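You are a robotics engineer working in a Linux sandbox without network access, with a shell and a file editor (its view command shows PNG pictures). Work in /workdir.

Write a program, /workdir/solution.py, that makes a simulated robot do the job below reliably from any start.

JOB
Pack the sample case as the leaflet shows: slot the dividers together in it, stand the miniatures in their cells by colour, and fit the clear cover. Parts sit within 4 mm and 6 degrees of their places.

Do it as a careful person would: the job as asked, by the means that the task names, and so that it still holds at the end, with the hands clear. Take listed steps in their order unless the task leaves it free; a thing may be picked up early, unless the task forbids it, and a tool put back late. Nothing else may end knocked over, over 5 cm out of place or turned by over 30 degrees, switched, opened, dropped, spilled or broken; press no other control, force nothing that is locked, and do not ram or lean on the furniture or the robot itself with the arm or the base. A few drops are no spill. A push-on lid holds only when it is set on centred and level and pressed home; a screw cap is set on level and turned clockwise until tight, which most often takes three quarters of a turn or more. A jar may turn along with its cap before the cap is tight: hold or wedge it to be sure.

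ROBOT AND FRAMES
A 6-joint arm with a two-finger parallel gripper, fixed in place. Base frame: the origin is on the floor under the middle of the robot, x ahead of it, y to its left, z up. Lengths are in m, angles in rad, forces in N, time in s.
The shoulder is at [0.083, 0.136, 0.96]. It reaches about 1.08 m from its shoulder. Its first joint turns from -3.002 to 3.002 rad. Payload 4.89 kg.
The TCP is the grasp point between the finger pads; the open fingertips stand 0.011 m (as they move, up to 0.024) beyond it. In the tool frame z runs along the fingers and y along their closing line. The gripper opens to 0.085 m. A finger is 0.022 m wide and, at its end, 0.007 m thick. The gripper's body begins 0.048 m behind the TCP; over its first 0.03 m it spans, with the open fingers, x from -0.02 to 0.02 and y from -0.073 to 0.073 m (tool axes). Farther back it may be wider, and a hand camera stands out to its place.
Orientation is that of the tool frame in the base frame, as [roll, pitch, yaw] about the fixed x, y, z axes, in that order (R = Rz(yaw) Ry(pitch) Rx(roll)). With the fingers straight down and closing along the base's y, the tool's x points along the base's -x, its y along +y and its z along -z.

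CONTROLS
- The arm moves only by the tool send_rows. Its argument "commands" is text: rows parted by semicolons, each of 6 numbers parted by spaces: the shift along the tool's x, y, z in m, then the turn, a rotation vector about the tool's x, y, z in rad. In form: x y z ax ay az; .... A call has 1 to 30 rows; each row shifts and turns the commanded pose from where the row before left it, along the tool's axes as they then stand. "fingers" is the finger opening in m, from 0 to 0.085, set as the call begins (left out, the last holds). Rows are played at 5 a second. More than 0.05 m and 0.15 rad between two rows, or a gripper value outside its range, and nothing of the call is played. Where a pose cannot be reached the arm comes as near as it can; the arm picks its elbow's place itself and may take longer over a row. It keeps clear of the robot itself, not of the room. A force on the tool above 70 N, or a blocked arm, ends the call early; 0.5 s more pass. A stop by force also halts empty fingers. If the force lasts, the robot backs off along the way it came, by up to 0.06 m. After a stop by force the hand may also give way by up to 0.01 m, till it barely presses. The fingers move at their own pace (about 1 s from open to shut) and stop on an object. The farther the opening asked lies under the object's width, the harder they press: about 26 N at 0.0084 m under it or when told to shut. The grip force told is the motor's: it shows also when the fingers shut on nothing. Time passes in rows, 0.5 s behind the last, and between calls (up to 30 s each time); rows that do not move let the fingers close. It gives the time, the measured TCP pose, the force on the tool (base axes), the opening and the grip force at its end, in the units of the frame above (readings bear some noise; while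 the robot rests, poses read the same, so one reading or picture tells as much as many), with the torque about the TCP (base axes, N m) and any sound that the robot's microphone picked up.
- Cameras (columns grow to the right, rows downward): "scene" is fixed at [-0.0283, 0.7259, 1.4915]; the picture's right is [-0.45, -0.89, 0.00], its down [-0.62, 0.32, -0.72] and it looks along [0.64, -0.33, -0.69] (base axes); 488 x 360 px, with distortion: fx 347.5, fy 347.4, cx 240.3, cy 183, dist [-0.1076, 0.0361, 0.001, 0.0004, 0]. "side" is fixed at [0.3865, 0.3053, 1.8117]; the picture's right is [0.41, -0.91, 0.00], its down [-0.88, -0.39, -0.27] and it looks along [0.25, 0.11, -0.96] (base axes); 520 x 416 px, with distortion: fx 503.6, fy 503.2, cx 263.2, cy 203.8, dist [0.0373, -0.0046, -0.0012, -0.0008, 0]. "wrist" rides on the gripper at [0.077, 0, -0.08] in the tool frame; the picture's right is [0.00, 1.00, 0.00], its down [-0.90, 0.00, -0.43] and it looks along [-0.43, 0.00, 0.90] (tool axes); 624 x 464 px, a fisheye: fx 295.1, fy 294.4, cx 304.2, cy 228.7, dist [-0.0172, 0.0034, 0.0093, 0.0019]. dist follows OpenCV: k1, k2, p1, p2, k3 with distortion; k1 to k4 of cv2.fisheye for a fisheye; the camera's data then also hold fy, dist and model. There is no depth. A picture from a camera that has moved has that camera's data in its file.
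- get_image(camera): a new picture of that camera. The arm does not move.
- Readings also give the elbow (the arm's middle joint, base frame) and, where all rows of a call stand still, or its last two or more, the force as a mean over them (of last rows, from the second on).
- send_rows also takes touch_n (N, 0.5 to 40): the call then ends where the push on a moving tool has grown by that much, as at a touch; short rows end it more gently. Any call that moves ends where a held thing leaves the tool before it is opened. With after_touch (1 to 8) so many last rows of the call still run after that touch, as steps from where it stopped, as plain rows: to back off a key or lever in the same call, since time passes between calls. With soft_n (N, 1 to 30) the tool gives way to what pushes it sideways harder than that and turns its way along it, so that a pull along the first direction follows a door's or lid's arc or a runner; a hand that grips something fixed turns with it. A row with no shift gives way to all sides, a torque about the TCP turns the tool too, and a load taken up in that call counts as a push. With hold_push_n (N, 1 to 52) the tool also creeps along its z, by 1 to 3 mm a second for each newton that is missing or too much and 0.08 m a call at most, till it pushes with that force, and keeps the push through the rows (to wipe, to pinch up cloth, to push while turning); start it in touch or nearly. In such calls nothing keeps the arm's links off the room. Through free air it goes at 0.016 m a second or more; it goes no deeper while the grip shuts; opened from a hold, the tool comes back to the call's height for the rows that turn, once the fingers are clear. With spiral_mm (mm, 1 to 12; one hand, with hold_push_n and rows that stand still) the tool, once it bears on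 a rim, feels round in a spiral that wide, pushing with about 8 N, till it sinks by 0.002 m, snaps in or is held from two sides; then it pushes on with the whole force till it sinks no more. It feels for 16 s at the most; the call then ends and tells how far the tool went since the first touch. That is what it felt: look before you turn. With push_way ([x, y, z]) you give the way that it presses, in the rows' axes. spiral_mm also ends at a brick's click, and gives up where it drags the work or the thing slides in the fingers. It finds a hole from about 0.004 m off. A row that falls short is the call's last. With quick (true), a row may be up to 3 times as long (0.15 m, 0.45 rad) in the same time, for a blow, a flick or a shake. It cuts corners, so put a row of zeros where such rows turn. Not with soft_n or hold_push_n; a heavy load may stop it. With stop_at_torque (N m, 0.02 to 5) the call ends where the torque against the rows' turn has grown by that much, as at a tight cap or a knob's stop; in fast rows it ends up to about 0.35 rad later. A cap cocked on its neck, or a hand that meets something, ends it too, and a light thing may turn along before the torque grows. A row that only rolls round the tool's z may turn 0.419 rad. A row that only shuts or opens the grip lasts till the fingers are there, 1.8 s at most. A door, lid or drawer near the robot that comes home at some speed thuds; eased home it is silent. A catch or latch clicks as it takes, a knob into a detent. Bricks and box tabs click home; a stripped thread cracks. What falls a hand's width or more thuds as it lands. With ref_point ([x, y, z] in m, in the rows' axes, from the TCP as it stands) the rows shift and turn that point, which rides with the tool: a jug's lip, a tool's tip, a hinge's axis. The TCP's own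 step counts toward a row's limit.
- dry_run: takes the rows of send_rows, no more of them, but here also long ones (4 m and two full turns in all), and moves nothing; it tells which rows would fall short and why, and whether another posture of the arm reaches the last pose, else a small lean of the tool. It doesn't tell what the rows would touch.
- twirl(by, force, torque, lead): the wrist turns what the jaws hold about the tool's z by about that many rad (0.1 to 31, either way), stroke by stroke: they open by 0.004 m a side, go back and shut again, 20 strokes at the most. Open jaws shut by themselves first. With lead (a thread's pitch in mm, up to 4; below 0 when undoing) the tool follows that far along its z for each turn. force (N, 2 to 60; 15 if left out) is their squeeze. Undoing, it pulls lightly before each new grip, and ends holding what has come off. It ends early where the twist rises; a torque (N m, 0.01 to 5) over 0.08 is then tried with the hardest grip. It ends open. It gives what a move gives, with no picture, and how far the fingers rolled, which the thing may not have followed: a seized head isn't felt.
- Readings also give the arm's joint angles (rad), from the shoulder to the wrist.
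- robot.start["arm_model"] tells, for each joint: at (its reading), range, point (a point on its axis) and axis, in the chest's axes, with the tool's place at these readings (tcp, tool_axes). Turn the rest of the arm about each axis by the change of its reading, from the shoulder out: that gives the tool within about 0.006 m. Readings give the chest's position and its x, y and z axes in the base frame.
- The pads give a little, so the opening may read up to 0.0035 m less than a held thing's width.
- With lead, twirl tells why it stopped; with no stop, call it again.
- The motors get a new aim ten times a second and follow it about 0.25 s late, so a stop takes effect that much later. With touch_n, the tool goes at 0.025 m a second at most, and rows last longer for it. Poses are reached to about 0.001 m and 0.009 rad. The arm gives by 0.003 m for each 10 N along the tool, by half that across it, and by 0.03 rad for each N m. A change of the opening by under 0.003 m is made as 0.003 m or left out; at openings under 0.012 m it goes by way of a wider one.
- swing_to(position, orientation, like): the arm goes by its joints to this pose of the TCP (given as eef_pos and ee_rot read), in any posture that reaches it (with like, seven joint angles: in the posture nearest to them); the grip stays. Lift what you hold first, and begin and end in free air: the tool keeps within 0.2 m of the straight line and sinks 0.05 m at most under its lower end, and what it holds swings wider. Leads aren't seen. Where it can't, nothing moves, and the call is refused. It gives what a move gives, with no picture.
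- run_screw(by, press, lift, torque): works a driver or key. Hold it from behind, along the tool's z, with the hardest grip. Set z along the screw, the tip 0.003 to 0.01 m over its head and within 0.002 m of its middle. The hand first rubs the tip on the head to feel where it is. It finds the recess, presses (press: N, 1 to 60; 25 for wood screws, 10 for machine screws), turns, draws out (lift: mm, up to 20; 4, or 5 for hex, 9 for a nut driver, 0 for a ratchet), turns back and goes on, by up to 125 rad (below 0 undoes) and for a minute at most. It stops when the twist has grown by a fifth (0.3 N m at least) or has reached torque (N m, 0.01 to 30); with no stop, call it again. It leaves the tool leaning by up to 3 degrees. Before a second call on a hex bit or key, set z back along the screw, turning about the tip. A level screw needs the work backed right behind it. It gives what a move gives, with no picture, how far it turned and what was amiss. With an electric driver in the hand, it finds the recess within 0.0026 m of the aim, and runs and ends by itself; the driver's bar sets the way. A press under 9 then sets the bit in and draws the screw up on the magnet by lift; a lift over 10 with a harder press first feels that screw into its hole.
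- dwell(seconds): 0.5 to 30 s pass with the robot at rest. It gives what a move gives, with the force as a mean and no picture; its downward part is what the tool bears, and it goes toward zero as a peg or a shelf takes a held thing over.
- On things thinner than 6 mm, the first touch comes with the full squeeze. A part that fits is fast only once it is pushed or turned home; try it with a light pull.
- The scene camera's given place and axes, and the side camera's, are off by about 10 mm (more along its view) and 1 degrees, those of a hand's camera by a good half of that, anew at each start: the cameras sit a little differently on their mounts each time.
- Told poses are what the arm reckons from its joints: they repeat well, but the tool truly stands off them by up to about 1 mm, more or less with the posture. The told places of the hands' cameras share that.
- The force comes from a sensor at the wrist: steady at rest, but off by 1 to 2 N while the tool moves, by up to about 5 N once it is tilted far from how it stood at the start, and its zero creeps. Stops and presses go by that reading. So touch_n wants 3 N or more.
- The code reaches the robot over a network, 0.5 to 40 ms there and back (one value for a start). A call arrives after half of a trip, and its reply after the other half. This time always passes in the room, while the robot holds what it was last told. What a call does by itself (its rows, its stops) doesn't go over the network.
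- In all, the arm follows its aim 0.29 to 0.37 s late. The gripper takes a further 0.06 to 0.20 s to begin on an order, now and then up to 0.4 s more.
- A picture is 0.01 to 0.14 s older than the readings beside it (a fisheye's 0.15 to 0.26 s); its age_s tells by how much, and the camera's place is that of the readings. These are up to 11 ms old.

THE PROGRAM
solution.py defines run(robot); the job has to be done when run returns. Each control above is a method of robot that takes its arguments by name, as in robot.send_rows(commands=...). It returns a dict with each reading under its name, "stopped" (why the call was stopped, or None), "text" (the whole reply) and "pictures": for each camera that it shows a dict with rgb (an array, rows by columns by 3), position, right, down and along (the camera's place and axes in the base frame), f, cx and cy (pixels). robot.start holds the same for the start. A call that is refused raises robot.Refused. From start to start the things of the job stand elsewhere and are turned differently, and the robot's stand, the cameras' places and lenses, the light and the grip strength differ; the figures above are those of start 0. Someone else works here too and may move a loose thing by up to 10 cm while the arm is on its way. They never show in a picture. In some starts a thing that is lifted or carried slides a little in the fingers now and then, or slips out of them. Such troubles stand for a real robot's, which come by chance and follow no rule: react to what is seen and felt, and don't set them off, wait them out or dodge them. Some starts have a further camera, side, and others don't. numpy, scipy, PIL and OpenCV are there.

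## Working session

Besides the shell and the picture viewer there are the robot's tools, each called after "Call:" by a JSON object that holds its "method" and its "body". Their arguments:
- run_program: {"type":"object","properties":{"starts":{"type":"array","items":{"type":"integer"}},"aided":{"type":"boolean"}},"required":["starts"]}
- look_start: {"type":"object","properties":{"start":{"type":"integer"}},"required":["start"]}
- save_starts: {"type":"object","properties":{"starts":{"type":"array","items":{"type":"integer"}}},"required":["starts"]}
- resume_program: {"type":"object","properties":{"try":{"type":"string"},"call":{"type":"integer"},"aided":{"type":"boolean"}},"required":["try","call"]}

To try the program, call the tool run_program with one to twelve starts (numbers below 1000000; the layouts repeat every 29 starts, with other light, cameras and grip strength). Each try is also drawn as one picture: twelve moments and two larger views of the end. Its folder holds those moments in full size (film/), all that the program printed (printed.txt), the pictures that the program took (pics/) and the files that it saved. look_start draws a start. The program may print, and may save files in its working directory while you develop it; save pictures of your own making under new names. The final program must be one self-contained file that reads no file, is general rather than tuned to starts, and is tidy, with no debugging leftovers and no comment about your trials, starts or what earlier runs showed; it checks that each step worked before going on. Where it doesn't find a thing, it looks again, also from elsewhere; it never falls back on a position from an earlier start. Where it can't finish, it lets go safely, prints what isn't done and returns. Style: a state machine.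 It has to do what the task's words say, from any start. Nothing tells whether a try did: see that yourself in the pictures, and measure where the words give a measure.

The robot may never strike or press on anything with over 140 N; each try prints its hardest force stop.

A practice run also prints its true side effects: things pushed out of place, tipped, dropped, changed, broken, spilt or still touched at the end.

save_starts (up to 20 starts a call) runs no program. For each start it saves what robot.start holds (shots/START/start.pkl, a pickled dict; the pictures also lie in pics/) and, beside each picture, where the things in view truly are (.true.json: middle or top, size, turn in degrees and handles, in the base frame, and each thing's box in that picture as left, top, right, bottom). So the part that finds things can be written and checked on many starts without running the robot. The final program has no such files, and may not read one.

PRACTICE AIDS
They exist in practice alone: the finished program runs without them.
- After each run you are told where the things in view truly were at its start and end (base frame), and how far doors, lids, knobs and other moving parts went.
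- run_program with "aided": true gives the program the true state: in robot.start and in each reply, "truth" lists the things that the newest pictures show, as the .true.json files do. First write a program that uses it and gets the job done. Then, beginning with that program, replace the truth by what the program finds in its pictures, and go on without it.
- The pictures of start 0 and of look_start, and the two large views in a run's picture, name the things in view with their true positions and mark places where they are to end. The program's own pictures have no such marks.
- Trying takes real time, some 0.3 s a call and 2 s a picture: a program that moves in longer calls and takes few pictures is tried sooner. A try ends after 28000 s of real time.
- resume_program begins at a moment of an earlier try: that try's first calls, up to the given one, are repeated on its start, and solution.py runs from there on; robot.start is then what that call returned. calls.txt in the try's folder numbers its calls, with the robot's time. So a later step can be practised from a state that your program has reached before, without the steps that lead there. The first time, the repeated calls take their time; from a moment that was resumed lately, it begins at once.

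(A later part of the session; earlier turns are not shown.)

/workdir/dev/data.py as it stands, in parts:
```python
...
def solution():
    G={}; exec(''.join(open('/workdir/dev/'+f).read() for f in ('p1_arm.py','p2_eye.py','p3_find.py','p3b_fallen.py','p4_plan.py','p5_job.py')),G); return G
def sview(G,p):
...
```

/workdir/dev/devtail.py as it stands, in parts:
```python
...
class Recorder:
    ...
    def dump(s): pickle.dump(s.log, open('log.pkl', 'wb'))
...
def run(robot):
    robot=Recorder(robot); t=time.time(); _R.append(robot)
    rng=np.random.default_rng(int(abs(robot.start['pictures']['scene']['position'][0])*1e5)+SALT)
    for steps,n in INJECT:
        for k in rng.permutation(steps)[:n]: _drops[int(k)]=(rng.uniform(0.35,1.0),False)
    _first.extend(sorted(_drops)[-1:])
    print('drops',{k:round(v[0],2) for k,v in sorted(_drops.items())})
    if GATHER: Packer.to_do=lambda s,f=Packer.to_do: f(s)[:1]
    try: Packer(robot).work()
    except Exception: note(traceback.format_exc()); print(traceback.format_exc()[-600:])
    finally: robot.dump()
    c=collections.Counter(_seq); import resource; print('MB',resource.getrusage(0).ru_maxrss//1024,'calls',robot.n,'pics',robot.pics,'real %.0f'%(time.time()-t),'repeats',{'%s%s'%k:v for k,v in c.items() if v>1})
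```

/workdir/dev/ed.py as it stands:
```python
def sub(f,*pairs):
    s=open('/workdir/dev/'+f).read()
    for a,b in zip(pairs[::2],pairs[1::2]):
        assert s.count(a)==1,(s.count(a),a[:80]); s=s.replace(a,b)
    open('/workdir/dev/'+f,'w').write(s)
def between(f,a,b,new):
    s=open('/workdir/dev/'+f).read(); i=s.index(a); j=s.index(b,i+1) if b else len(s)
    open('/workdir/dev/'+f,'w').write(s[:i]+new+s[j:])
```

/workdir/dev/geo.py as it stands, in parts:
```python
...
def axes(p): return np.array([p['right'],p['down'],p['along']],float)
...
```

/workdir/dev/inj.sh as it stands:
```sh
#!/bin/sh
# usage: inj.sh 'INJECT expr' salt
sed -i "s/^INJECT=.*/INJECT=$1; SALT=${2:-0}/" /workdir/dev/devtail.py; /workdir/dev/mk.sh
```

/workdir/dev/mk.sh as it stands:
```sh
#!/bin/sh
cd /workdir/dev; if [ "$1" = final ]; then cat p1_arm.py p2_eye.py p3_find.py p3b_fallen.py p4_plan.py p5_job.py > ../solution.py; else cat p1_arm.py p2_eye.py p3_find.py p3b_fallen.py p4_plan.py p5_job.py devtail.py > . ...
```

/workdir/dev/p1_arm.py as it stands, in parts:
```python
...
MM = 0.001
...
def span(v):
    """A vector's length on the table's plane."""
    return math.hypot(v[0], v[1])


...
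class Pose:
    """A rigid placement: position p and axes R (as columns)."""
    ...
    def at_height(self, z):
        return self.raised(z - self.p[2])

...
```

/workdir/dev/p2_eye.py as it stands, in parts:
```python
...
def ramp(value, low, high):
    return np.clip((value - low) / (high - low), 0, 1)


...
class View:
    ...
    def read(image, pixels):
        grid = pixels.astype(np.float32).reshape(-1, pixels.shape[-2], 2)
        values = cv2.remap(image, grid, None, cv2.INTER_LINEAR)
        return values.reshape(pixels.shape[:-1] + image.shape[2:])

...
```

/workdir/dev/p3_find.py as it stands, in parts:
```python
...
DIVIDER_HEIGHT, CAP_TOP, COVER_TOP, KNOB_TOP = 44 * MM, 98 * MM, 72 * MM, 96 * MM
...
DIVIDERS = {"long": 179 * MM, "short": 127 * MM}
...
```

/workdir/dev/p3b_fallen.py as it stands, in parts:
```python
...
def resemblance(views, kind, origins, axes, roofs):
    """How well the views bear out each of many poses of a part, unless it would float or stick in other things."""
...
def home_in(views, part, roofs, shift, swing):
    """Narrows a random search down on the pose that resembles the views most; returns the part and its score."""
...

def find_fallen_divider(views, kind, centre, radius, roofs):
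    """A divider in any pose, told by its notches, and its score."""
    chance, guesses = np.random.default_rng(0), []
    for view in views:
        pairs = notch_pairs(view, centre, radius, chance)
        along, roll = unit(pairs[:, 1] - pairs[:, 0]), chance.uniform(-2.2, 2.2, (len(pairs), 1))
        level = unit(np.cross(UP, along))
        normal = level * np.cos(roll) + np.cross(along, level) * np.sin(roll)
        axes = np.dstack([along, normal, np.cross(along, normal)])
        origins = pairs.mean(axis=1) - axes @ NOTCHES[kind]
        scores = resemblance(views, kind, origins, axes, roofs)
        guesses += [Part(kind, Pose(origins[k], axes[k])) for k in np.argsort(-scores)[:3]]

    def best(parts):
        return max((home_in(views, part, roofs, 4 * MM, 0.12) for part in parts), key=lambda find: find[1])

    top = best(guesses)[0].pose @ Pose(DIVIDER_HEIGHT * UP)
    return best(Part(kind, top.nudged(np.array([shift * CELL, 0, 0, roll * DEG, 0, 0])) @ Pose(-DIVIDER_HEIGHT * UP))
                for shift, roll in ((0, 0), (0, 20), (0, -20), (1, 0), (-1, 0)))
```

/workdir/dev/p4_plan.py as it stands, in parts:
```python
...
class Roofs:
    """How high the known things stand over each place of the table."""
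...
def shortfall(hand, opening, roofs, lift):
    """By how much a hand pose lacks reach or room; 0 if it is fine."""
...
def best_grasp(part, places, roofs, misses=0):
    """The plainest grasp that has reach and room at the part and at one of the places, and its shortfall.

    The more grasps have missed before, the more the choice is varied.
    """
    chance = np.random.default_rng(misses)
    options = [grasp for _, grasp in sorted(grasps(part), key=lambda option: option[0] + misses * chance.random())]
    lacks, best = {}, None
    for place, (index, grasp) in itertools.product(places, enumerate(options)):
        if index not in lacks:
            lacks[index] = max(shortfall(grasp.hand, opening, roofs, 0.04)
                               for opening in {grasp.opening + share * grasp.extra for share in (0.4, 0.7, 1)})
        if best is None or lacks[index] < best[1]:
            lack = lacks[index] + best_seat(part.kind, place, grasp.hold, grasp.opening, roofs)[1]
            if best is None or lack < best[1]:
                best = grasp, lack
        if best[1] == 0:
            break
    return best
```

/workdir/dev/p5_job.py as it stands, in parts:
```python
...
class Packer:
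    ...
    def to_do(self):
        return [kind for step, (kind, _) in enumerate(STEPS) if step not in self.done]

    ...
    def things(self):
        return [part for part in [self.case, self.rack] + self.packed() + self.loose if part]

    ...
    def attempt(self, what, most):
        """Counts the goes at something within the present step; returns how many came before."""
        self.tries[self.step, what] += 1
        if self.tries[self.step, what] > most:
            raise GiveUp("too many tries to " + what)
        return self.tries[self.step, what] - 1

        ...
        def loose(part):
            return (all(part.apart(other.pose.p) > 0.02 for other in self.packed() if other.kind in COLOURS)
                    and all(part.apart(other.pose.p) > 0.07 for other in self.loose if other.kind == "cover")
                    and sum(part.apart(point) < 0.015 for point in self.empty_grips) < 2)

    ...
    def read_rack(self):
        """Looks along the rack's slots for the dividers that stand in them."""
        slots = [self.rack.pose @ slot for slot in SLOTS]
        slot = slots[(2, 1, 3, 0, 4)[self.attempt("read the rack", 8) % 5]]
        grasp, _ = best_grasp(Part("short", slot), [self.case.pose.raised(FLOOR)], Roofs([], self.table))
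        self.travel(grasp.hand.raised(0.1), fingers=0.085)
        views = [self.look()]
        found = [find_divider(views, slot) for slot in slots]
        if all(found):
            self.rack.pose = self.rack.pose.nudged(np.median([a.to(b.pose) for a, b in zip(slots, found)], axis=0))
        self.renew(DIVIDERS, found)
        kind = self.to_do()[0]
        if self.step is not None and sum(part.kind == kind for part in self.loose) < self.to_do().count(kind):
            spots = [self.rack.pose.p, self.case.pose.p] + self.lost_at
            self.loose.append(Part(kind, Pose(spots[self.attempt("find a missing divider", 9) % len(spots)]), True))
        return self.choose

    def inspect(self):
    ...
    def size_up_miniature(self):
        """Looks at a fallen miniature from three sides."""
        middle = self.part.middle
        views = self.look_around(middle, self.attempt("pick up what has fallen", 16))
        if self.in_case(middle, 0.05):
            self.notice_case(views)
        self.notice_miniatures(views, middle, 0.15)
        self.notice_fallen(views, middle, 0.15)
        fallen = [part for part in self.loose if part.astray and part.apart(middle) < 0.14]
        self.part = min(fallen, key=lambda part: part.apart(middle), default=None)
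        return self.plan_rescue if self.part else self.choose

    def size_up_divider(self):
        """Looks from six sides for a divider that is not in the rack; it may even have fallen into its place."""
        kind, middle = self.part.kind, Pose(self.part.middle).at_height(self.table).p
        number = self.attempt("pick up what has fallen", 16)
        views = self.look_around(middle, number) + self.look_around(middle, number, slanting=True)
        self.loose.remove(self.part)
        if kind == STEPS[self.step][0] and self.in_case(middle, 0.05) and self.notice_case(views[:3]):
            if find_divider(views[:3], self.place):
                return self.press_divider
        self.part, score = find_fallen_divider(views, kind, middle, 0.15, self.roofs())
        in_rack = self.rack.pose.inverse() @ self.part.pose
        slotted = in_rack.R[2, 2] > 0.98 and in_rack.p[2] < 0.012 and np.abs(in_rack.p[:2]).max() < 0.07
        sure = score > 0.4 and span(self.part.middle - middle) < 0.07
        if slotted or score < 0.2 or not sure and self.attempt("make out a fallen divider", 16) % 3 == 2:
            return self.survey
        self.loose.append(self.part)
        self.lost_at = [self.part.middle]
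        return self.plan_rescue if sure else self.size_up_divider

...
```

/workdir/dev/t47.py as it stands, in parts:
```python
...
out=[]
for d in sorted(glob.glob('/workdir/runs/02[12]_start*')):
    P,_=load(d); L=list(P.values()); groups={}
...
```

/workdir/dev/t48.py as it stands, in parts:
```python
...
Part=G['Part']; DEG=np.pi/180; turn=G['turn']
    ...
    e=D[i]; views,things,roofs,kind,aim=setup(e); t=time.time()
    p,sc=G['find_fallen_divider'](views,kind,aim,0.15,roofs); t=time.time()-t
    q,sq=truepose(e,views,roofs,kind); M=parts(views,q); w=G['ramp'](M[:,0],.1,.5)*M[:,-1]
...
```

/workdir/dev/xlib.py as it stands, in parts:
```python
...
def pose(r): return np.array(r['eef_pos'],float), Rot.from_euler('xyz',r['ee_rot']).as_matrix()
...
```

View /workdir/tmp/a.png

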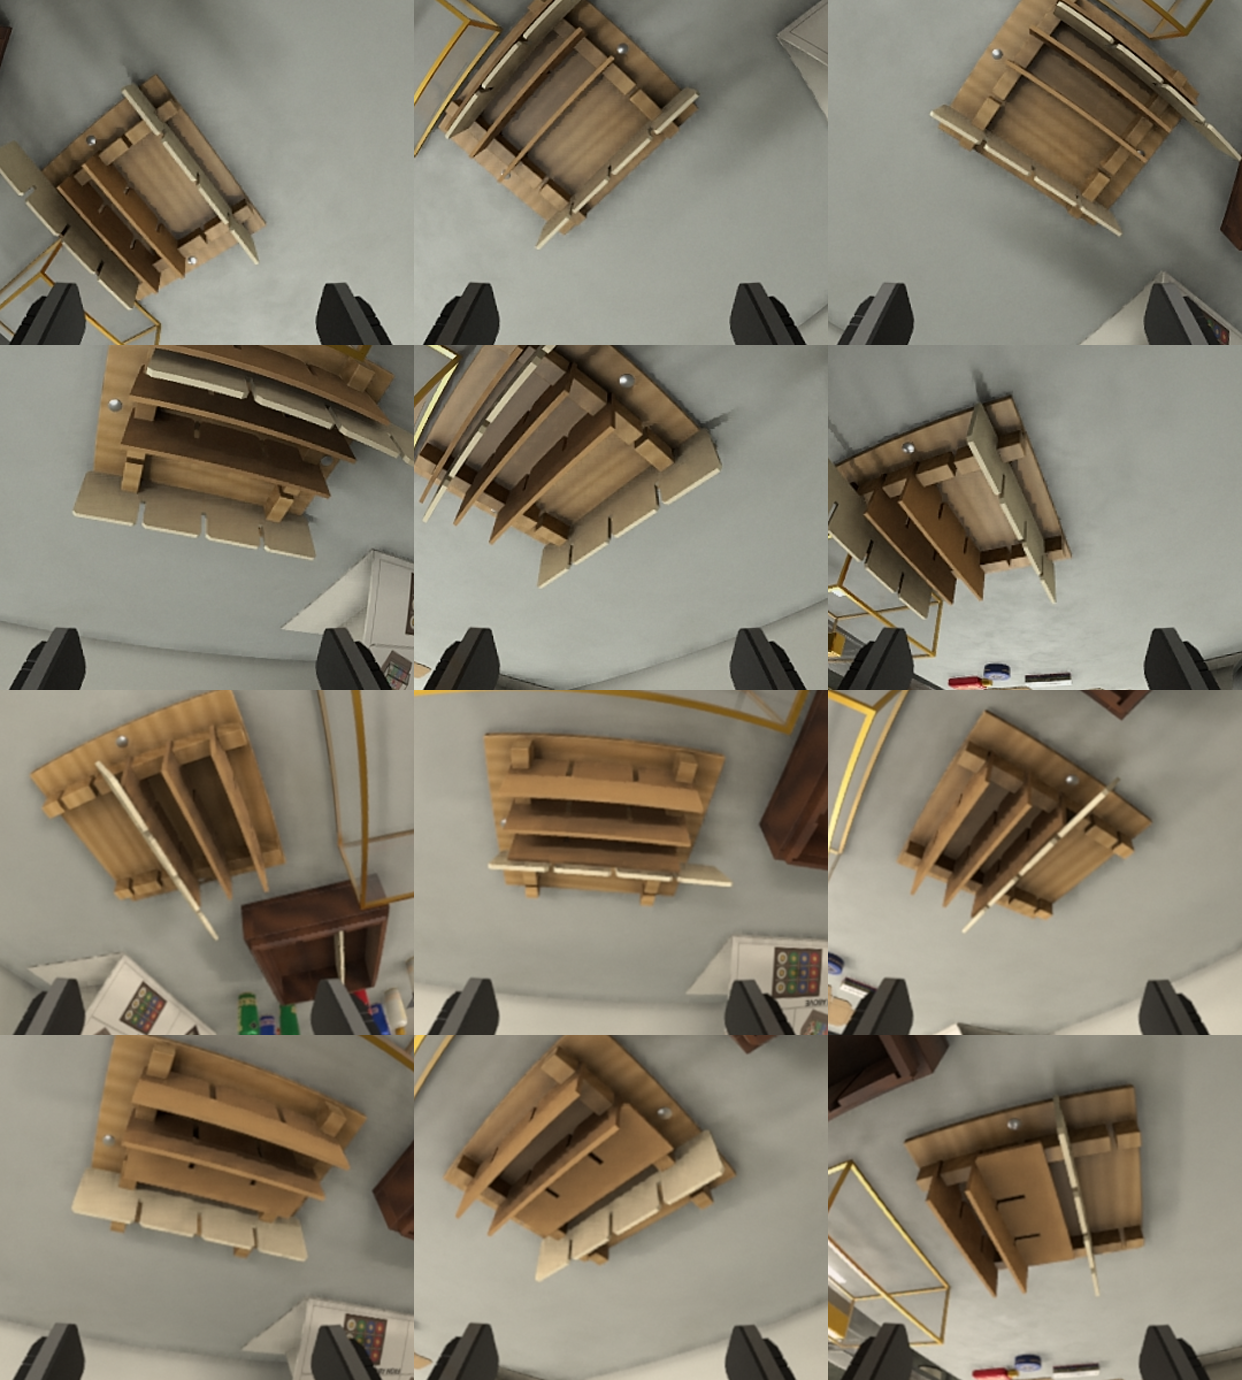

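```bash
cd /workdir/dev; python3 - <<'E'
from ed import *
sub('p3b_fallen.py','''def find_fallen_divider(views, kind, centre, radius, roofs):
    """A divider in any pose, told by its notches, and its score."""
    chance, guesses = np.random.default_rng(0), []
''','''def find_fallen_divider(views, kind, centre, radius, known):
    """A divider in any pose that is none of the known things, told by its notches, and its score."""
    chance, guesses, roofs = np.random.default_rng(0), [], Roofs(known, centre[2])

    def novelty(middles):
        gaps = [np.linalg.norm(middles - part.middle, axis=-1) for part in known]
        return ramp(np.min(gaps, axis=0), 0.008, 0.014)

    def best(parts):
        finds = [home_in(views, part, roofs, 4 * MM, 0.12) for part in parts]
        return max(((part, score * novelty(part.middle)) for part, score in finds), key=lambda find: find[1])

''','''        scores = resemblance(views, kind, origins, axes, roofs)
        guesses += [Part(kind, Pose(origins[k], axes[k])) for k in np.argsort(-scores)[:3]]

    def best(parts):
        return max((home_in(views, part, roofs, 4 * MM, 0.12) for part in parts), key=lambda find: find[1])

''','''        scores = resemblance(views, kind, origins, axes, roofs) + novelty(origins + axes[:, :, 2] * DIVIDER_HEIGHT / 2)
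        guesses += [Part(kind, Pose(origins[k], axes[k])) for k in np.argsort(-scores)[:3]]
''')
sub('p3b_fallen.py','''    def novelty(middles):
        gaps = [np.linalg.norm(middles - part.middle, axis=-1) for part in known]
        return ramp(np.min(gaps, axis=0), 0.008, 0.014)
''','''    def novelty(middles):
        return math.prod(ramp(np.linalg.norm(middles - part.middle, axis=-1), 0.008, 0.014)
                         for part in known if part.kind == kind)
''')
sub('p4_plan.py','''            lacks[index] = max(shortfall(grasp.hand, opening, roofs, 0.04)
                               for opening in {grasp.opening + share * grasp.extra for share in (0.4, 0.7, 1)})''',
'''            openings = {grasp.opening + share * grasp.extra for share in (0.4, 0.7, 1)} | {grasp.thickness + 4 * MM}
            lacks[index] = max(shortfall(grasp.hand, opening, roofs, 0.04) for opening in openings)''')
sub('p5_job.py','''        kind = self.to_do()[0]
        if self.step is not None and sum(part.kind == kind for part in self.loose) < self.to_do().count(kind):
            spots = [self.rack.pose.p, self.case.pose.p] + self.lost_at
            self.loose.append(Part(kind, Pose(spots[self.attempt("find a missing divider", 9) % len(spots)]), True))
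        return self.choose
''','''        missing = [kind for kind in DIVIDERS if sum(part.kind == kind for part in self.loose) < self.to_do().count(kind)]
        if missing and self.step is not None:
            spots, number = [self.rack.pose.p, self.case.pose.p] + self.lost_at, self.attempt("find a divider", 9)
            if missing[0] == self.to_do()[0] or number % 3 == 0:
                self.loose.append(Part(missing[0], Pose(spots[number % len(spots)]), True))
        return self.choose
''','''        kind, middle = self.part.kind, Pose(self.part.middle).at_height(self.table).p
        number''','''        kind, expected = self.part.kind, self.part.middle
        middle, number = Pose(expected).at_height(self.table).p,''')
sub('p5_job.py',''', = self.attempt("pick up what has fallen", 16)''',''', self.attempt("pick up what has fallen", 16)''',
'find_fallen_divider(views, kind, middle, 0.15, self.roofs())','find_fallen_divider(views, kind, middle, 0.15, self.things())',
'''        sure = score > 0.4 and span(self.part.middle - middle) < 0.07
''','''        sure = span(self.part.middle - expected) < (0.07 if score > 0.45 else 0.008)
''','if slotted or score < 0.2 or','if slotted or score < 0.24 or')
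s=open('t48.py').read().replace("kind,aim,0.15,roofs)","kind,aim,0.15,things)"); open('t48.py','w').write(s)
s=open('t47.py').read().replace("02[12]_start","02[34]_start"); open('t47.py','w').write(s)
E
grep -n "def size_up_divider" -A22 p5_job.py; python3 t47.py >/dev/null; python3 t48.py
```

```text
437:    def size_up_divider(self):
438-        """Looks from six sides for a divider that is not in the rack; it may even have fallen into its place."""
439-        kind, expected = self.part.kind, self.part.middle
440-        middle, number = Pose(expected).at_height(self.table).p, self.attempt("pick up what has fallen", 16)
441-        views = self.look_around(middle, number) + self.look_around(middle, number, slanting=True)
442-        self.loose.remove(self.part)
443-        if kind == STEPS[self.step][0] and self.in_case(middle, 0.05) and self.notice_case(views[:3]):
444-            if find_divider(views[:3], self.place):
445-                return self.press_divider
446-        self.part, score = find_fallen_divider(views, kind, middle, 0.15, self.things())
447-        in_rack = self.rack.pose.inverse() @ self.part.pose
448-        slotted = in_rack.R[2, 2] > 0.98 and in_rack.p[2] < 0.012 and np.abs(in_rack.p[:2]).max() < 0.07
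449-        sure = span(self.part.middle - expected) < (0.07 if score > 0.45 else 0.008)
450-        if slotted or score < 0.24 or not sure and self.attempt("make out a fallen divider", 16) % 3 == 2:
451-            return self.survey
452-        self.loose.append(self.part)
453-        self.lost_at = [self.part.middle]
454-        return self.plan_rescue if sure else self.size_up_divider
455-
456-    def plan_rescue(self):
457-        """Plans to pick up the fallen part, or else a neighbour that is in the way."""
458-        fallen, family = self.part, DIVIDERS if self.part.kind in DIVIDERS else COLOURS
459-        near = [part for part in self.loose if part.kind in family and part.apart(fallen.middle) < 0.14]
0 long tilt 0 found 0.39 err 4 true 0.32 ang 10 w 3.3 [0.57 0.59 0.81 0.72] 5.8s
1 long tilt 0 found 0.35 err 3 true 0.28 ang 5 w 2.2 [0.57 0.62 0.83 0.6 ] 6.3s
2 long tilt 27 found 0.64 err 2 true 0.62 ang 0 w 5.4 [0.91 0.37 0.86 0.81] 5.8s
3 long tilt 27 found 0.66 err 2 true 0.64 ang 0 w 6.0 [0.96 0.36 0.88 0.79] 6.5s
4 long tilt 34 found 0.45 err 9 true 0.40 ang 1 w 2.3 [0.93 0.62 0.87 0.58] 6.4s
5 long tilt 30 found 0.34 err 5 true 0.28 ang 2 w 2.0 [0.73 0.57 0.83 0.42] 6.5s
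6 long tilt 30 found 0.49 err 5 true 0.44 ang 5 w 1.7 [0.85 0.46 0.87 0.64] 5.8s
7 short tilt 90 found 0.66 err 2 true 0.66 ang 0 w 6.0 [1.   0.33 0.84 0.77] 5.1s
8 long tilt 9 found 0.60 err 2 true 0.59 ang 0 w 5.2 [0.97 0.35 0.84 0.58] 6.5s
9 long tilt 51 found 0.69 err 1 true 0.69 ang 1 w 6.0 [0.88 0.29 0.94 0.85] 6.3s
10 long tilt 51 found 0.75 err 1 true 0.75 ang 1 w 6.0 [0.94 0.25 0.94 0.89] 6.6s
11 long tilt 16 found 0.22 err 13 true 0.27 ang 4 w 2.1 [0.62 0.47 0.85 0.31] 6.2s
12 long tilt 16 found 0.62 err 1 true 0.61 ang 0 w 2.9 [0.89 0.3  0.89 0.61] 6.7s
13 short tilt 90 found 0.89 err 1 true 0.89 ang 0 w 6.0 [1.   0.09 0.96 0.96] 4.4s
14 long tilt 24 found 0.65 err 2 true 0.62 ang 1 w 2.7 [1.   0.33 0.78 0.7 ] 6.2s
15 short tilt 16 found 0.55 err 3 true 0.56 ang 2 w 3.0 [0.98 0.36 0.88 0.62] 5.1s
16 long tilt 30 found 0.68 err 1 true 0.57 ang 6 w 2.1 [0.98 0.24 0.63 0.67] 6.2s
```

```bash
cd /workdir/dev; python3 - <<'E'
from ed import *
sub('p5_job.py','''        sure = span(self.part.middle - expected) < (0.07 if score > 0.45 else 0.008)
        if slotted or score < 0.24 or''','''        sure = span(self.part.middle - expected) < np.interp(score, (0.22, 0.3, 0.5, 0.55), (0, 0.008, 0.008, 0.07))
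        if slotted or score < 0.2 or''')
sub('devtail.py',"_drops[int(k)]=(rng.uniform(0.35,1.0),False)","_drops[int(k)]=(rng.uniform(0.15,1.0),False)",
"    finally: robot.dump()","    finally: robot.dump(); robot.log.clear()")
E
./inj.sh '[(range(0,5),5)]' 6
```

```text
1840 ../solution.py
```

Call:
{"method": "run_program", "body": {"starts": [24,25,26,27,28,0,1,2], "aided": true}}

```text
start 24: the program ran to its end; ended at 1424 s after 745 calls; force stops 0; side effects: none; picture: runs/024_start24/film.png
truly, at the start (base frame, m): sample case middle [0.645, 0.464, 0.767], turned -118.0 degrees; long divider middle [0.87, 0.375, 0.768], turned -45.0 degrees; long divider middle [0.891, 0.396, 0.768], turned -45.0 degrees; short divider middle [0.806, 0.311, 0.768], turned -45.0 degrees; short divider middle [0.827, 0.333, 0.768], turned -45.0 degrees; short divider middle [0.848, 0.354, 0.768], turned -45.0 degrees; red miniature middle [0.459, 0.678, 0.789], turned -139.0 degrees; red miniature middle [0.284, 0.762, 0.789], turned -171.0 degrees; red miniature middle [0.486, 0.594, 0.789], turned 21.0 degrees; blue miniature middle [0.194, 0.652, 0.789], turned 115.0 degrees; blue miniature middle [0.393, 0.623, 0.789], turned -59.0 degrees; blue miniature middle [0.624, 0.752, 0.789], turned -130.0 degrees; green miniature middle [0.438, 0.741, 0.789], turned 144.0 degrees; green miniature middle [0.578, 0.657, 0.789], turned -10.0 degrees; green miniature middle [0.417, 0.49, 0.789], turned 84.0 degrees; white miniature middle [0.656, 0.846, 0.789], turned -63.0 degrees
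truly, at the end (base frame, m): sample case middle [0.645, 0.463, 0.767], turned -118.0 degrees; long divider middle [0.625, 0.474, 0.77], turned 62.0 degrees; long divider middle [0.778, 0.425, 0.746], turned 36.0 degrees; short divider middle [0.806, 0.311, 0.768], turned -45.0 degrees; short divider middle [0.87, 0.375, 0.768], turned -45.0 degrees; short divider middle [0.89, 0.397, 0.768], turned -45.0 degrees; red miniature middle [0.459, 0.678, 0.789], turned -139.0 degrees; red miniature middle [0.284, 0.762, 0.789], turned -171.0 degrees; red miniature middle [0.486, 0.594, 0.789], turned 21.0 degrees; blue miniature middle [0.194, 0.652, 0.789], turned 115.0 degrees; blue miniature middle [0.393, 0.623, 0.789], turned -59.0 degrees; blue miniature middle [0.624, 0.752, 0.789], turned -130.0 degrees; green miniature middle [0.438, 0.741, 0.789], turned 144.0 degrees; green miniature middle [0.578, 0.657, 0.789], turned -10.0 degrees; green miniature middle [0.417, 0.49, 0.789], turned 84.0 degrees; white miniature middle [0.656, 0.846, 0.789], turned -63.0 degrees
drops {0: 0.52, 1: 0.83, 2: 0.35, 3: 0.83, 4: 0.66}
Cannot finish: too many tries to pick up what has fallen
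Not in place: long divider, short divider, short divider, short divider, red miniature, red miniature, red miniature, blue miniature, blue miniature, blue miniature, green miniature, green miniature, green miniature, white miniature, white miniature, white miniature, cover
MB 560 calls 745 pics 193 real 1093 repeats {'approach0': 2, 'take0': 3, 'carry0': 3, 'choose0': 6, 'size_up_divider0': 9, 'survey0': 3, 'take_stock0': 3, 'read_rack0': 3, 'set_aside0': 3, 'take1': 17, 'choose1': 17, 'size_up_divider1': 17, 'plan_rescue1': 16, 'set_aside1': 17}

start 25: the program ran to its end; ended at 741 s after 381 calls; force stops 0; side effects: none; picture: runs/024_start25/film.png
truly, at the start (base frame, m): sample case middle [0.612, 0.267, 0.767], turned -88.0 degrees; long divider middle [0.905, 0.198, 0.768], turned -45.0 degrees; long divider middle [0.933, 0.212, 0.768], turned -44.0 degrees; short divider middle [0.841, 0.134, 0.768], turned -45.0 degrees; short divider middle [0.863, 0.156, 0.768], turned -45.0 degrees; short divider middle [0.884, 0.177, 0.768], turned -45.0 degrees; red miniature middle [0.51, 0.502, 0.789], turned 71.0 degrees; red miniature middle [0.354, 0.529, 0.789], turned 78.0 degrees; red miniature middle [0.536, 0.443, 0.789], turned -136.0 degrees; blue miniature middle [0.263, 0.552, 0.789], turned -163.0 degrees; blue miniature middle [0.325, 0.414, 0.789], turned -41.0 degrees; blue miniature middle [0.566, 0.603, 0.789], turned 69.0 degrees; green miniature middle [0.39, 0.635, 0.789], turned -35.0 degrees; green miniature middle [0.654, 0.507, 0.789], turned -131.0 degrees; green miniature middle [0.483, 0.401, 0.789], turned -129.0 degrees; white miniature middle [0.333, 0.599, 0.789], turned 28.0 degrees
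truly, at the end (base frame, m): sample case middle [0.613, 0.264, 0.767], turned -88.0 degrees; long divider middle [0.591, 0.264, 0.77], turned 92.0 degrees; long divider middle [0.635, 0.266, 0.77], turned 92.0 degrees; short divider middle [0.805, 0.119, 0.759], turned -48.0 degrees; short divider middle [0.927, 0.219, 0.768], turned 135.0 degrees; short divider middle [0.884, 0.177, 0.768], turned -45.0 degrees; red miniature middle [0.51, 0.502, 0.789], turned 71.0 degrees; red miniature middle [0.354, 0.529, 0.789], turned 78.0 degrees; red miniature middle [0.536, 0.443, 0.789], turned -136.0 degrees; blue miniature middle [0.263, 0.552, 0.789], turned -163.0 degrees; blue miniature middle [0.325, 0.414, 0.789], turned -41.0 degrees; blue miniature middle [0.566, 0.603, 0.789], turned 69.0 degrees; green miniature middle [0.39, 0.635, 0.789], turned -35.0 degrees; green miniature middle [0.654, 0.507, 0.789], turned -131.0 degrees; green miniature middle [0.483, 0.401, 0.789], turned -129.0 degrees; white miniature middle [0.333, 0.599, 0.789], turned 28.0 degrees
drops {0: 0.34, 1: 0.58, 2: 0.33, 3: 0.78, 4: 0.78}
Cannot finish: a fallen part is out of reach
Not in place: short divider, short divider, short divider, red miniature, red miniature, red miniature, blue miniature, blue miniature, blue miniature, green miniature, green miniature, green miniature, white miniature, white miniature, white miniature, cover
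MB 447 calls 381 pics 117 real 604 repeats {'approach0': 2, 'take0': 3, 'carry0': 3, 'choose0': 3, 'size_up_divider0': 2, 'set_aside0': 2, 'approach1': 2, 'take1': 3, 'carry1': 3, 'choose1': 3, 'size_up_divider1': 2, 'take2': 3, 'choose2': 5, 'size_up_divider2': 9, 'plan_rescue2': 3, 'survey2': 2, 'take_stock2': 2, 'read_rack2': 2}

start 26: the program ran to its end; ended at 1048 s after 544 calls; force stops 0; side effects: none; picture: runs/024_start26/film.png
truly, at the start (base frame, m): sample case middle [0.596, 0.517, 0.767], turned -108.0 degrees; long divider middle [0.87, 0.375, 0.768], turned -45.0 degrees; long divider middle [0.891, 0.396, 0.768], turned -45.0 degrees; short divider middle [0.806, 0.311, 0.768], turned -45.0 degrees; short divider middle [0.827, 0.332, 0.768], turned -45.0 degrees; short divider middle [0.849, 0.354, 0.768], turned -45.0 degrees; red miniature middle [0.423, 0.703, 0.789], turned -44.0 degrees; red miniature middle [0.265, 0.744, 0.789], turned 91.0 degrees; red miniature middle [0.464, 0.62, 0.789], turned 10.0 degrees; blue miniature middle [0.235, 0.662, 0.789], turned -7.0 degrees; blue miniature middle [0.253, 0.578, 0.789], turned -30.0 degrees; blue miniature middle [0.467, 0.759, 0.789], turned -108.0 degrees; green miniature middle [0.39, 0.777, 0.789], turned -22.0 degrees; green miniature middle [0.535, 0.733, 0.789], turned 89.0 degrees; green miniature middle [0.389, 0.487, 0.789], turned 153.0 degrees; white miniature middle [0.311, 0.836, 0.789], turned 35.0 degrees
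truly, at the end (base frame, m): sample case middle [0.594, 0.521, 0.767], turned -108.0 degrees; long divider middle [0.574, 0.528, 0.77], turned 72.0 degrees; long divider middle [0.615, 0.514, 0.77], turned 72.0 degrees; short divider middle [0.595, 0.521, 0.77], turned -18.0 degrees; short divider middle [0.581, 0.479, 0.77], turned -18.0 degrees; short divider middle [0.608, 0.563, 0.77], turned -19.0 degrees; red miniature middle [0.423, 0.703, 0.789], turned -44.0 degrees; red miniature middle [0.265, 0.744, 0.789], turned 91.0 degrees; red miniature middle [0.464, 0.62, 0.789], turned 10.0 degrees; blue miniature middle [0.235, 0.662, 0.789], turned -7.0 degrees; blue miniature middle [0.253, 0.578, 0.789], turned -30.0 degrees; blue miniature middle [0.467, 0.759, 0.789], turned -108.0 degrees; green miniature middle [0.39, 0.777, 0.789], turned -22.0 degrees; green miniature middle [0.535, 0.733, 0.789], turned 89.0 degrees; green miniature middle [0.389, 0.487, 0.789], turned 153.0 degrees; white miniature middle [0.311, 0.836, 0.789], turned 35.0 degrees
drops {0: 0.17, 1: 0.32, 2: 0.75, 3: 0.99, 4: 0.83}
Cannot finish: STOP
Not in place: red miniature, red miniature, red miniature, blue miniature, blue miniature, blue miniature, green miniature, green miniature, green miniature, white miniature, white miniature, white miniature, cover
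MB 455 calls 544 pics 117 real 767 repeats {'approach0': 2, 'take0': 2, 'carry0': 3, 'choose0': 3, 'size_up_divider0': 3, 'approach1': 2, 'take1': 4, 'carry1': 3, 'choose1': 4, 'size_up_divider1': 3, 'plan_rescue1': 2, 'set_aside1': 2, 'approach2': 2, 'take2': 4, 'carry2': 3, 'choose2': 4, 'size_up_divider2': 3, 'plan_rescue2': 2, 'set_aside2': 3, 'approach3': 2, 'take3': 3, 'carry3': 3, 'choose3': 3, 'approach4': 2, 'take4': 4, 'carry4': 3, 'choose4': 4, 'size_up_divider4': 2, 'plan_rescue4': 2, 'set_aside4': 3}

start 27: the program ran to its end; ended at 1129 s after 545 calls; force stops 0; side effects: none; picture: runs/024_start27/film.png
truly, at the start (base frame, m): sample case middle [0.682, 0.494, 0.767], turned -175.0 degrees; long divider middle [0.94, 0.304, 0.768], turned -45.0 degrees; long divider middle [0.962, 0.326, 0.768], turned -45.0 degrees; short divider middle [0.877, 0.241, 0.768], turned -45.0 degrees; short divider middle [0.898, 0.262, 0.768], turned -45.0 degrees; short divider middle [0.919, 0.283, 0.768], turned -45.0 degrees; red miniature middle [0.44, 0.679, 0.789], turned -64.0 degrees; red miniature middle [0.304, 0.658, 0.789], turned -139.0 degrees; red miniature middle [0.5, 0.638, 0.789], turned 60.0 degrees; blue miniature middle [0.38, 0.54, 0.789], turned -153.0 degrees; blue miniature middle [0.304, 0.557, 0.789], turned -85.0 degrees; blue miniature middle [0.522, 0.572, 0.789], turned -62.0 degrees; green miniature middle [0.352, 0.716, 0.789], turned 7.0 degrees; green miniature middle [0.579, 0.652, 0.789], turned -107.0 degrees; green miniature middle [0.506, 0.418, 0.789], turned -64.0 degrees; white miniature middle [0.588, 0.817, 0.789], turned 157.0 degrees
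truly, at the end (base frame, m): sample case middle [0.683, 0.496, 0.767], turned -175.0 degrees; long divider middle [0.685, 0.474, 0.77], turned 5.0 degrees; long divider middle [0.681, 0.517, 0.77], turned -175.0 degrees; short divider middle [0.64, 0.492, 0.77], turned 95.0 degrees; short divider middle [0.683, 0.495, 0.77], turned 95.0 degrees; short divider middle [0.727, 0.499, 0.77], turned 95.0 degrees; red miniature middle [0.44, 0.679, 0.789], turned -64.0 degrees; red miniature middle [0.304, 0.658, 0.789], turned -139.0 degrees; red miniature middle [0.5, 0.638, 0.789], turned 60.0 degrees; blue miniature middle [0.38, 0.54, 0.789], turned -153.0 degrees; blue miniature middle [0.304, 0.557, 0.789], turned -85.0 degrees; blue miniature middle [0.522, 0.572, 0.789], turned -62.0 degrees; green miniature middle [0.352, 0.716, 0.789], turned 7.0 degrees; green miniature middle [0.579, 0.652, 0.789], turned -107.0 degrees; green miniature middle [0.506, 0.418, 0.789], turned -64.0 degrees; white miniature middle [0.588, 0.817, 0.789], turned 157.0 degrees
drops {0: 0.79, 1: 0.96, 2: 0.44, 3: 0.87, 4: 0.52}
Cannot finish: STOP
Not in place: red miniature, red miniature, red miniature, blue miniature, blue miniature, blue miniature, green miniature, green miniature, green miniature, white miniature, white miniature, white miniature, cover
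MB 421 calls 545 pics 118 real 831 repeats {'approach0': 2, 'take0': 4, 'carry0': 3, 'choose0': 4, 'size_up_divider0': 3, 'plan_rescue0': 2, 'set_aside0': 2, 'approach1': 2, 'take1': 6, 'carry1': 3, 'choose1': 6, 'size_up_divider1': 4, 'plan_rescue1': 4, 'set_aside1': 3, 'approach2': 2, 'take2': 4, 'carry2': 3, 'choose2': 4, 'size_up_divider2': 2, 'plan_rescue2': 2, 'set_aside2': 2, 'approach3': 2, 'take3': 4, 'carry3': 3, 'choose3': 4, 'size_up_divider3': 2, 'plan_rescue3': 2, 'set_aside3': 2, 'approach4': 2, 'take4': 4, 'carry4': 3, 'choose4': 4, 'size_up_divider4': 2, 'plan_rescue4': 2, 'set_aside4': 2}

start 28: the program ran to its end; ended at 70 s after 37 calls; force stops 0; side effects: none; picture: runs/024_start28/film.png
truly, at the start (base frame, m): sample case middle [0.633, 0.538, 0.767], turned 142.0 degrees; long divider middle [0.87, 0.375, 0.768], turned -45.0 degrees; long divider middle [0.891, 0.396, 0.768], turned -45.0 degrees; short divider middle [0.806, 0.311, 0.768], turned -45.0 degrees; short divider middle [0.827, 0.332, 0.768], turned -45.0 degrees; short divider middle [0.849, 0.354, 0.768], turned -45.0 degrees; red miniature middle [0.384, 0.718, 0.789], turned -12.0 degrees; red miniature middle [0.262, 0.666, 0.789], turned -49.0 degrees; red miniature middle [0.508, 0.627, 0.789], turned -97.0 degrees; blue miniature middle [0.232, 0.749, 0.789], turned 105.0 degrees; blue miniature middle [0.246, 0.594, 0.789], turned -50.0 degrees; blue miniature middle [0.438, 0.778, 0.789], turned -34.0 degrees; green miniature middle [0.349, 0.79, 0.789], turned -128.0 degrees; green miniature middle [0.565, 0.704, 0.789], turned 172.0 degrees; green miniature middle [0.395, 0.578, 0.789], turned 50.0 degrees; white miniature middle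 [0.484, 0.9, 0.789], turned -174.0 degrees
truly, at the end (base frame, m): sample case middle [0.633, 0.538, 0.767], turned 142.0 degrees; long divider middle [0.86, 0.364, 0.776], turned -45.0 degrees; long divider middle [0.891, 0.396, 0.768], turned -45.0 degrees; short divider middle [0.806, 0.311, 0.768], turned -45.0 degrees; short divider middle [0.827, 0.332, 0.768], turned -45.0 degrees; short divider middle [0.848, 0.353, 0.768], turned -45.0 degrees; red miniature middle [0.384, 0.718, 0.789], turned -12.0 degrees; red miniature middle [0.262, 0.666, 0.789], turned -49.0 degrees; red miniature middle [0.508, 0.627, 0.789], turned -97.0 degrees; blue miniature middle [0.232, 0.749, 0.789], turned 105.0 degrees; blue miniature middle [0.246, 0.594, 0.789], turned -50.0 degrees; blue miniature middle [0.438, 0.778, 0.789], turned -34.0 degrees; green miniature middle [0.349, 0.79, 0.789], turned -128.0 degrees; green miniature middle [0.565, 0.704, 0.789], turned 172.0 degrees; green miniature middle [0.395, 0.578, 0.789], turned 50.0 degrees; white miniature middle [0.484, 0.9, 0.789], turned -174.0 degrees
drops {0: 0.47, 1: 0.69, 2: 0.92, 3: 0.33, 4: 0.27}
Cannot finish: row 1 steps farther than a row can; nothing moved
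Not in place: long divider, long divider, short divider, short divider, short divider, red miniature, red miniature, red miniature, blue miniature, blue miniature, blue miniature, green miniature, green miniature, green miniature, white miniature, white miniature, white miniature, cover
MB 267 calls 36 pics 15 real 57 repeats {}

start 0: the program ran to its end; ended at 1427 s after 797 calls; force stops 0; side effects: none; picture: runs/024_start0/film.png
truly, at the start (base frame, m): sample case middle [0.655, 0.373, 0.767], turned 109.0 degrees; long divider middle [0.935, 0.309, 0.768], turned -45.0 degrees; long divider middle [0.962, 0.326, 0.768], turned -45.0 degrees; short divider middle [0.877, 0.241, 0.768], turned -45.0 degrees; short divider middle [0.898, 0.262, 0.768], turned -45.0 degrees; short divider middle [0.919, 0.283, 0.768], turned -45.0 degrees; red miniature middle [0.584, 0.626, 0.789], turned 144.0 degrees; red miniature middle [0.332, 0.69, 0.789], turned 51.0 degrees; red miniature middle [0.562, 0.508, 0.789], turned 58.0 degrees; blue miniature middle [0.326, 0.58, 0.789], turned -39.0 degrees; blue miniature middle [0.379, 0.499, 0.789], turned -74.0 degrees; blue miniature middle [0.469, 0.642, 0.789], turned -63.0 degrees; green miniature middle [0.519, 0.693, 0.789], turned -127.0 degrees; green miniature middle [0.728, 0.515, 0.789], turned -108.0 degrees; green miniature middle [0.523, 0.577, 0.789], turned -57.0 degrees; white miniature middle [0.434, 0.759, 0.789], turned -20.0 degrees
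truly, at the end (base frame, m): sample case middle [0.654, 0.373, 0.767], turned 107.0 degrees; long divider middle [0.634, 0.366, 0.77], turned 107.0 degrees; long divider middle [0.922, 0.284, 0.784], turned -45.0 degrees; short divider middle [0.877, 0.241, 0.768], turned -45.0 degrees; short divider middle [0.914, 0.247, 0.768], turned -46.0 degrees; short divider middle [0.937, 0.265, 0.768], turned -45.0 degrees; red miniature middle [0.584, 0.626, 0.789], turned 144.0 degrees; red miniature middle [0.332, 0.69, 0.789], turned 51.0 degrees; red miniature middle [0.562, 0.508, 0.789], turned 58.0 degrees; blue miniature middle [0.326, 0.58, 0.789], turned -39.0 degrees; blue miniature middle [0.379, 0.499, 0.789], turned -74.0 degrees; blue miniature middle [0.469, 0.642, 0.789], turned -63.0 degrees; green miniature middle [0.519, 0.693, 0.789], turned -127.0 degrees; green miniature middle [0.728, 0.515, 0.789], turned -108.0 degrees; green miniature middle [0.523, 0.577, 0.789], turned -57.0 degrees; white miniature middle [0.434, 0.759, 0.789], turned -20.0 degrees
drops {0: 0.96, 1: 0.37, 2: 0.86, 3: 0.22, 4: 0.54}
Cannot finish: too many tries to put the long divider in
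Not in place: long divider, short divider, short divider, short divider, red miniature, red miniature, red miniature, blue miniature, blue miniature, blue miniature, green miniature, green miniature, green miniature, white miniature, white miniature, white miniature, cover
MB 531 calls 797 pics 187 real 1117 repeats {'approach0': 2, 'take0': 3, 'carry0': 3, 'choose0': 3, 'approach1': 6, 'take1': 7, 'carry1': 22, 'choose1': 12, 'size_up_divider1': 12, 'survey1': 8, 'take_stock1': 8, 'read_rack1': 8, 'plan_rescue1': 2, 'square_up1': 16, 'slot_in1': 12, 'set_aside1': 3}

start 1: the program ran to its end; ended at 1256 s after 619 calls; force stops 0; side effects: none; picture: runs/024_start1/film.png
truly, at the start (base frame, m): sample case middle [0.616, 0.464, 0.767], turned 27.0 degrees; long divider middle [0.87, 0.375, 0.768], turned -45.0 degrees; long divider middle [0.891, 0.396, 0.768], turned -45.0 degrees; short divider middle [0.806, 0.311, 0.768], turned -45.0 degrees; short divider middle [0.827, 0.332, 0.768], turned -45.0 degrees; short divider middle [0.849, 0.354, 0.768], turned -45.0 degrees; red miniature middle [0.385, 0.69, 0.789], turned 82.0 degrees; red miniature middle [0.298, 0.681, 0.789], turned -10.0 degrees; red miniature middle [0.573, 0.635, 0.789], turned 114.0 degrees; blue miniature middle [0.247, 0.588, 0.789], turned 24.0 degrees; blue miniature middle [0.305, 0.546, 0.789], turned 73.0 degrees; blue miniature middle [0.529, 0.819, 0.789], turned -11.0 degrees; green miniature middle [0.339, 0.749, 0.789], turned -36.0 degrees; green miniature middle [0.493, 0.727, 0.789], turned -45.0 degrees; green miniature middle [0.492, 0.556, 0.789], turned 100.0 degrees; white miniature middle [0.47, 0.864, 0.789], turned 179.0 degrees
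truly, at the end (base frame, m): sample case middle [0.615, 0.465, 0.767], turned 27.0 degrees; long divider middle [0.625, 0.446, 0.77], turned -153.0 degrees; long divider middle [0.606, 0.485, 0.77], turned 27.0 degrees; short divider middle [0.615, 0.465, 0.77], turned 117.0 degrees; short divider middle [0.731, 0.3, 0.741], turned -31.0 degrees; short divider middle [0.828, 0.331, 0.768], turned 135.0 degrees; red miniature middle [0.385, 0.69, 0.789], turned 82.0 degrees; red miniature middle [0.298, 0.681, 0.789], turned -10.0 degrees; red miniature middle [0.573, 0.635, 0.789], turned 114.0 degrees; blue miniature middle [0.247, 0.588, 0.789], turned 24.0 degrees; blue miniature middle [0.305, 0.546, 0.789], turned 73.0 degrees; blue miniature middle [0.529, 0.819, 0.789], turned -11.0 degrees; green miniature middle [0.339, 0.749, 0.789], turned -36.0 degrees; green miniature middle [0.493, 0.727, 0.789], turned -45.0 degrees; green miniature middle [0.492, 0.556, 0.789], turned 100.0 degrees; white miniature middle [0.47, 0.864, 0.789], turned 179.0 degrees
drops {0: 0.62, 1: 0.24, 2: 0.16, 3: 0.68, 4: 0.6}
Cannot finish: too many tries to pick up what has fallen
Not in place: short divider, short divider, red miniature, red miniature, red miniature, blue miniature, blue miniature, blue miniature, green miniature, green miniature, green miniature, white miniature, white miniature, white miniature, cover
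MB 511 calls 619 pics 162 real 912 repeats {'approach0': 2, 'take0': 3, 'carry0': 3, 'choose0': 3, 'size_up_divider0': 2, 'approach1': 2, 'take1': 3, 'carry1': 4, 'choose1': 3, 'size_up_divider1': 2, 'approach2': 2, 'take2': 2, 'carry2': 3, 'choose2': 3, 'take3': 17, 'choose3': 17, 'size_up_divider3': 17, 'plan_rescue3': 16, 'set_aside3': 8}

start 2: the program ran to its end; ended at 976 s after 534 calls; force stops 0; side effects: none; picture: runs/024_start2/film.png
truly, at the start (base frame, m): sample case middle [0.611, 0.4, 0.767], turned -69.0 degrees; long divider middle [0.868, 0.305, 0.768], turned -45.0 degrees; long divider middle [0.891, 0.326, 0.768], turned -45.0 degrees; short divider middle [0.806, 0.241, 0.768], turned -45.0 degrees; short divider middle [0.827, 0.262, 0.768], turned -45.0 degrees; short divider middle [0.848, 0.283, 0.768], turned -45.0 degrees; red miniature middle [0.394, 0.634, 0.789], turned -21.0 degrees; red miniature middle [0.279, 0.593, 0.789], turned 111.0 degrees; red miniature middle [0.491, 0.54, 0.789], turned -93.0 degrees; blue miniature middle [0.238, 0.648, 0.789], turned -97.0 degrees; blue miniature middle [0.326, 0.446, 0.789], turned -9.0 degrees; blue miniature middle [0.521, 0.73, 0.789], turned -153.0 degrees; green miniature middle [0.363, 0.706, 0.789], turned 154.0 degrees; green miniature middle [0.544, 0.597, 0.789], turned -50.0 degrees; green miniature middle [0.448, 0.478, 0.789], turned -15.0 degrees; white miniature middle [0.438, 0.825, 0.789], turned 29.0 degrees
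truly, at the end (base frame, m): sample case middle [0.611, 0.4, 0.767], turned -69.0 degrees; long divider middle [0.718, 0.311, 0.745], turned 26.0 degrees; long divider middle [0.891, 0.326, 0.768], turned -45.0 degrees; short divider middle [0.803, 0.244, 0.768], turned -45.0 degrees; short divider middle [0.828, 0.263, 0.768], turned -45.0 degrees; short divider middle [0.848, 0.283, 0.768], turned -45.0 degrees; red miniature middle [0.394, 0.634, 0.789], turned -21.0 degrees; red miniature middle [0.279, 0.593, 0.789], turned 111.0 degrees; red miniature middle [0.491, 0.54, 0.789], turned -93.0 degrees; blue miniature middle [0.238, 0.648, 0.789], turned -97.0 degrees; blue miniature middle [0.326, 0.446, 0.789], turned -9.0 degrees; blue miniature middle [0.521, 0.73, 0.789], turned -153.0 degrees; green miniature middle [0.363, 0.706, 0.789], turned 154.0 degrees; green miniature middle [0.544, 0.597, 0.789], turned -50.0 degrees; green miniature middle [0.448, 0.478, 0.789], turned -15.0 degrees; white miniature middle [0.438, 0.825, 0.789], turned 29.0 degrees
drops {0: 0.83, 1: 0.53, 2: 0.73, 3: 0.99, 4: 0.69}
Cannot finish: too many tries to pick up what has fallen
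Not in place: long divider, long divider, short divider, short divider, short divider, red miniature, red miniature, red miniature, blue miniature, blue miniature, blue miniature, green miniature, green miniature, green miniature, white miniature, white miniature, white miniature, cover
MB 407 calls 534 pics 111 real 762 repeats {'take0': 17, 'recover0': 2, 'choose0': 17, 'size_up_divider0': 17, 'plan_rescue0': 16, 'set_aside0': 19}
```

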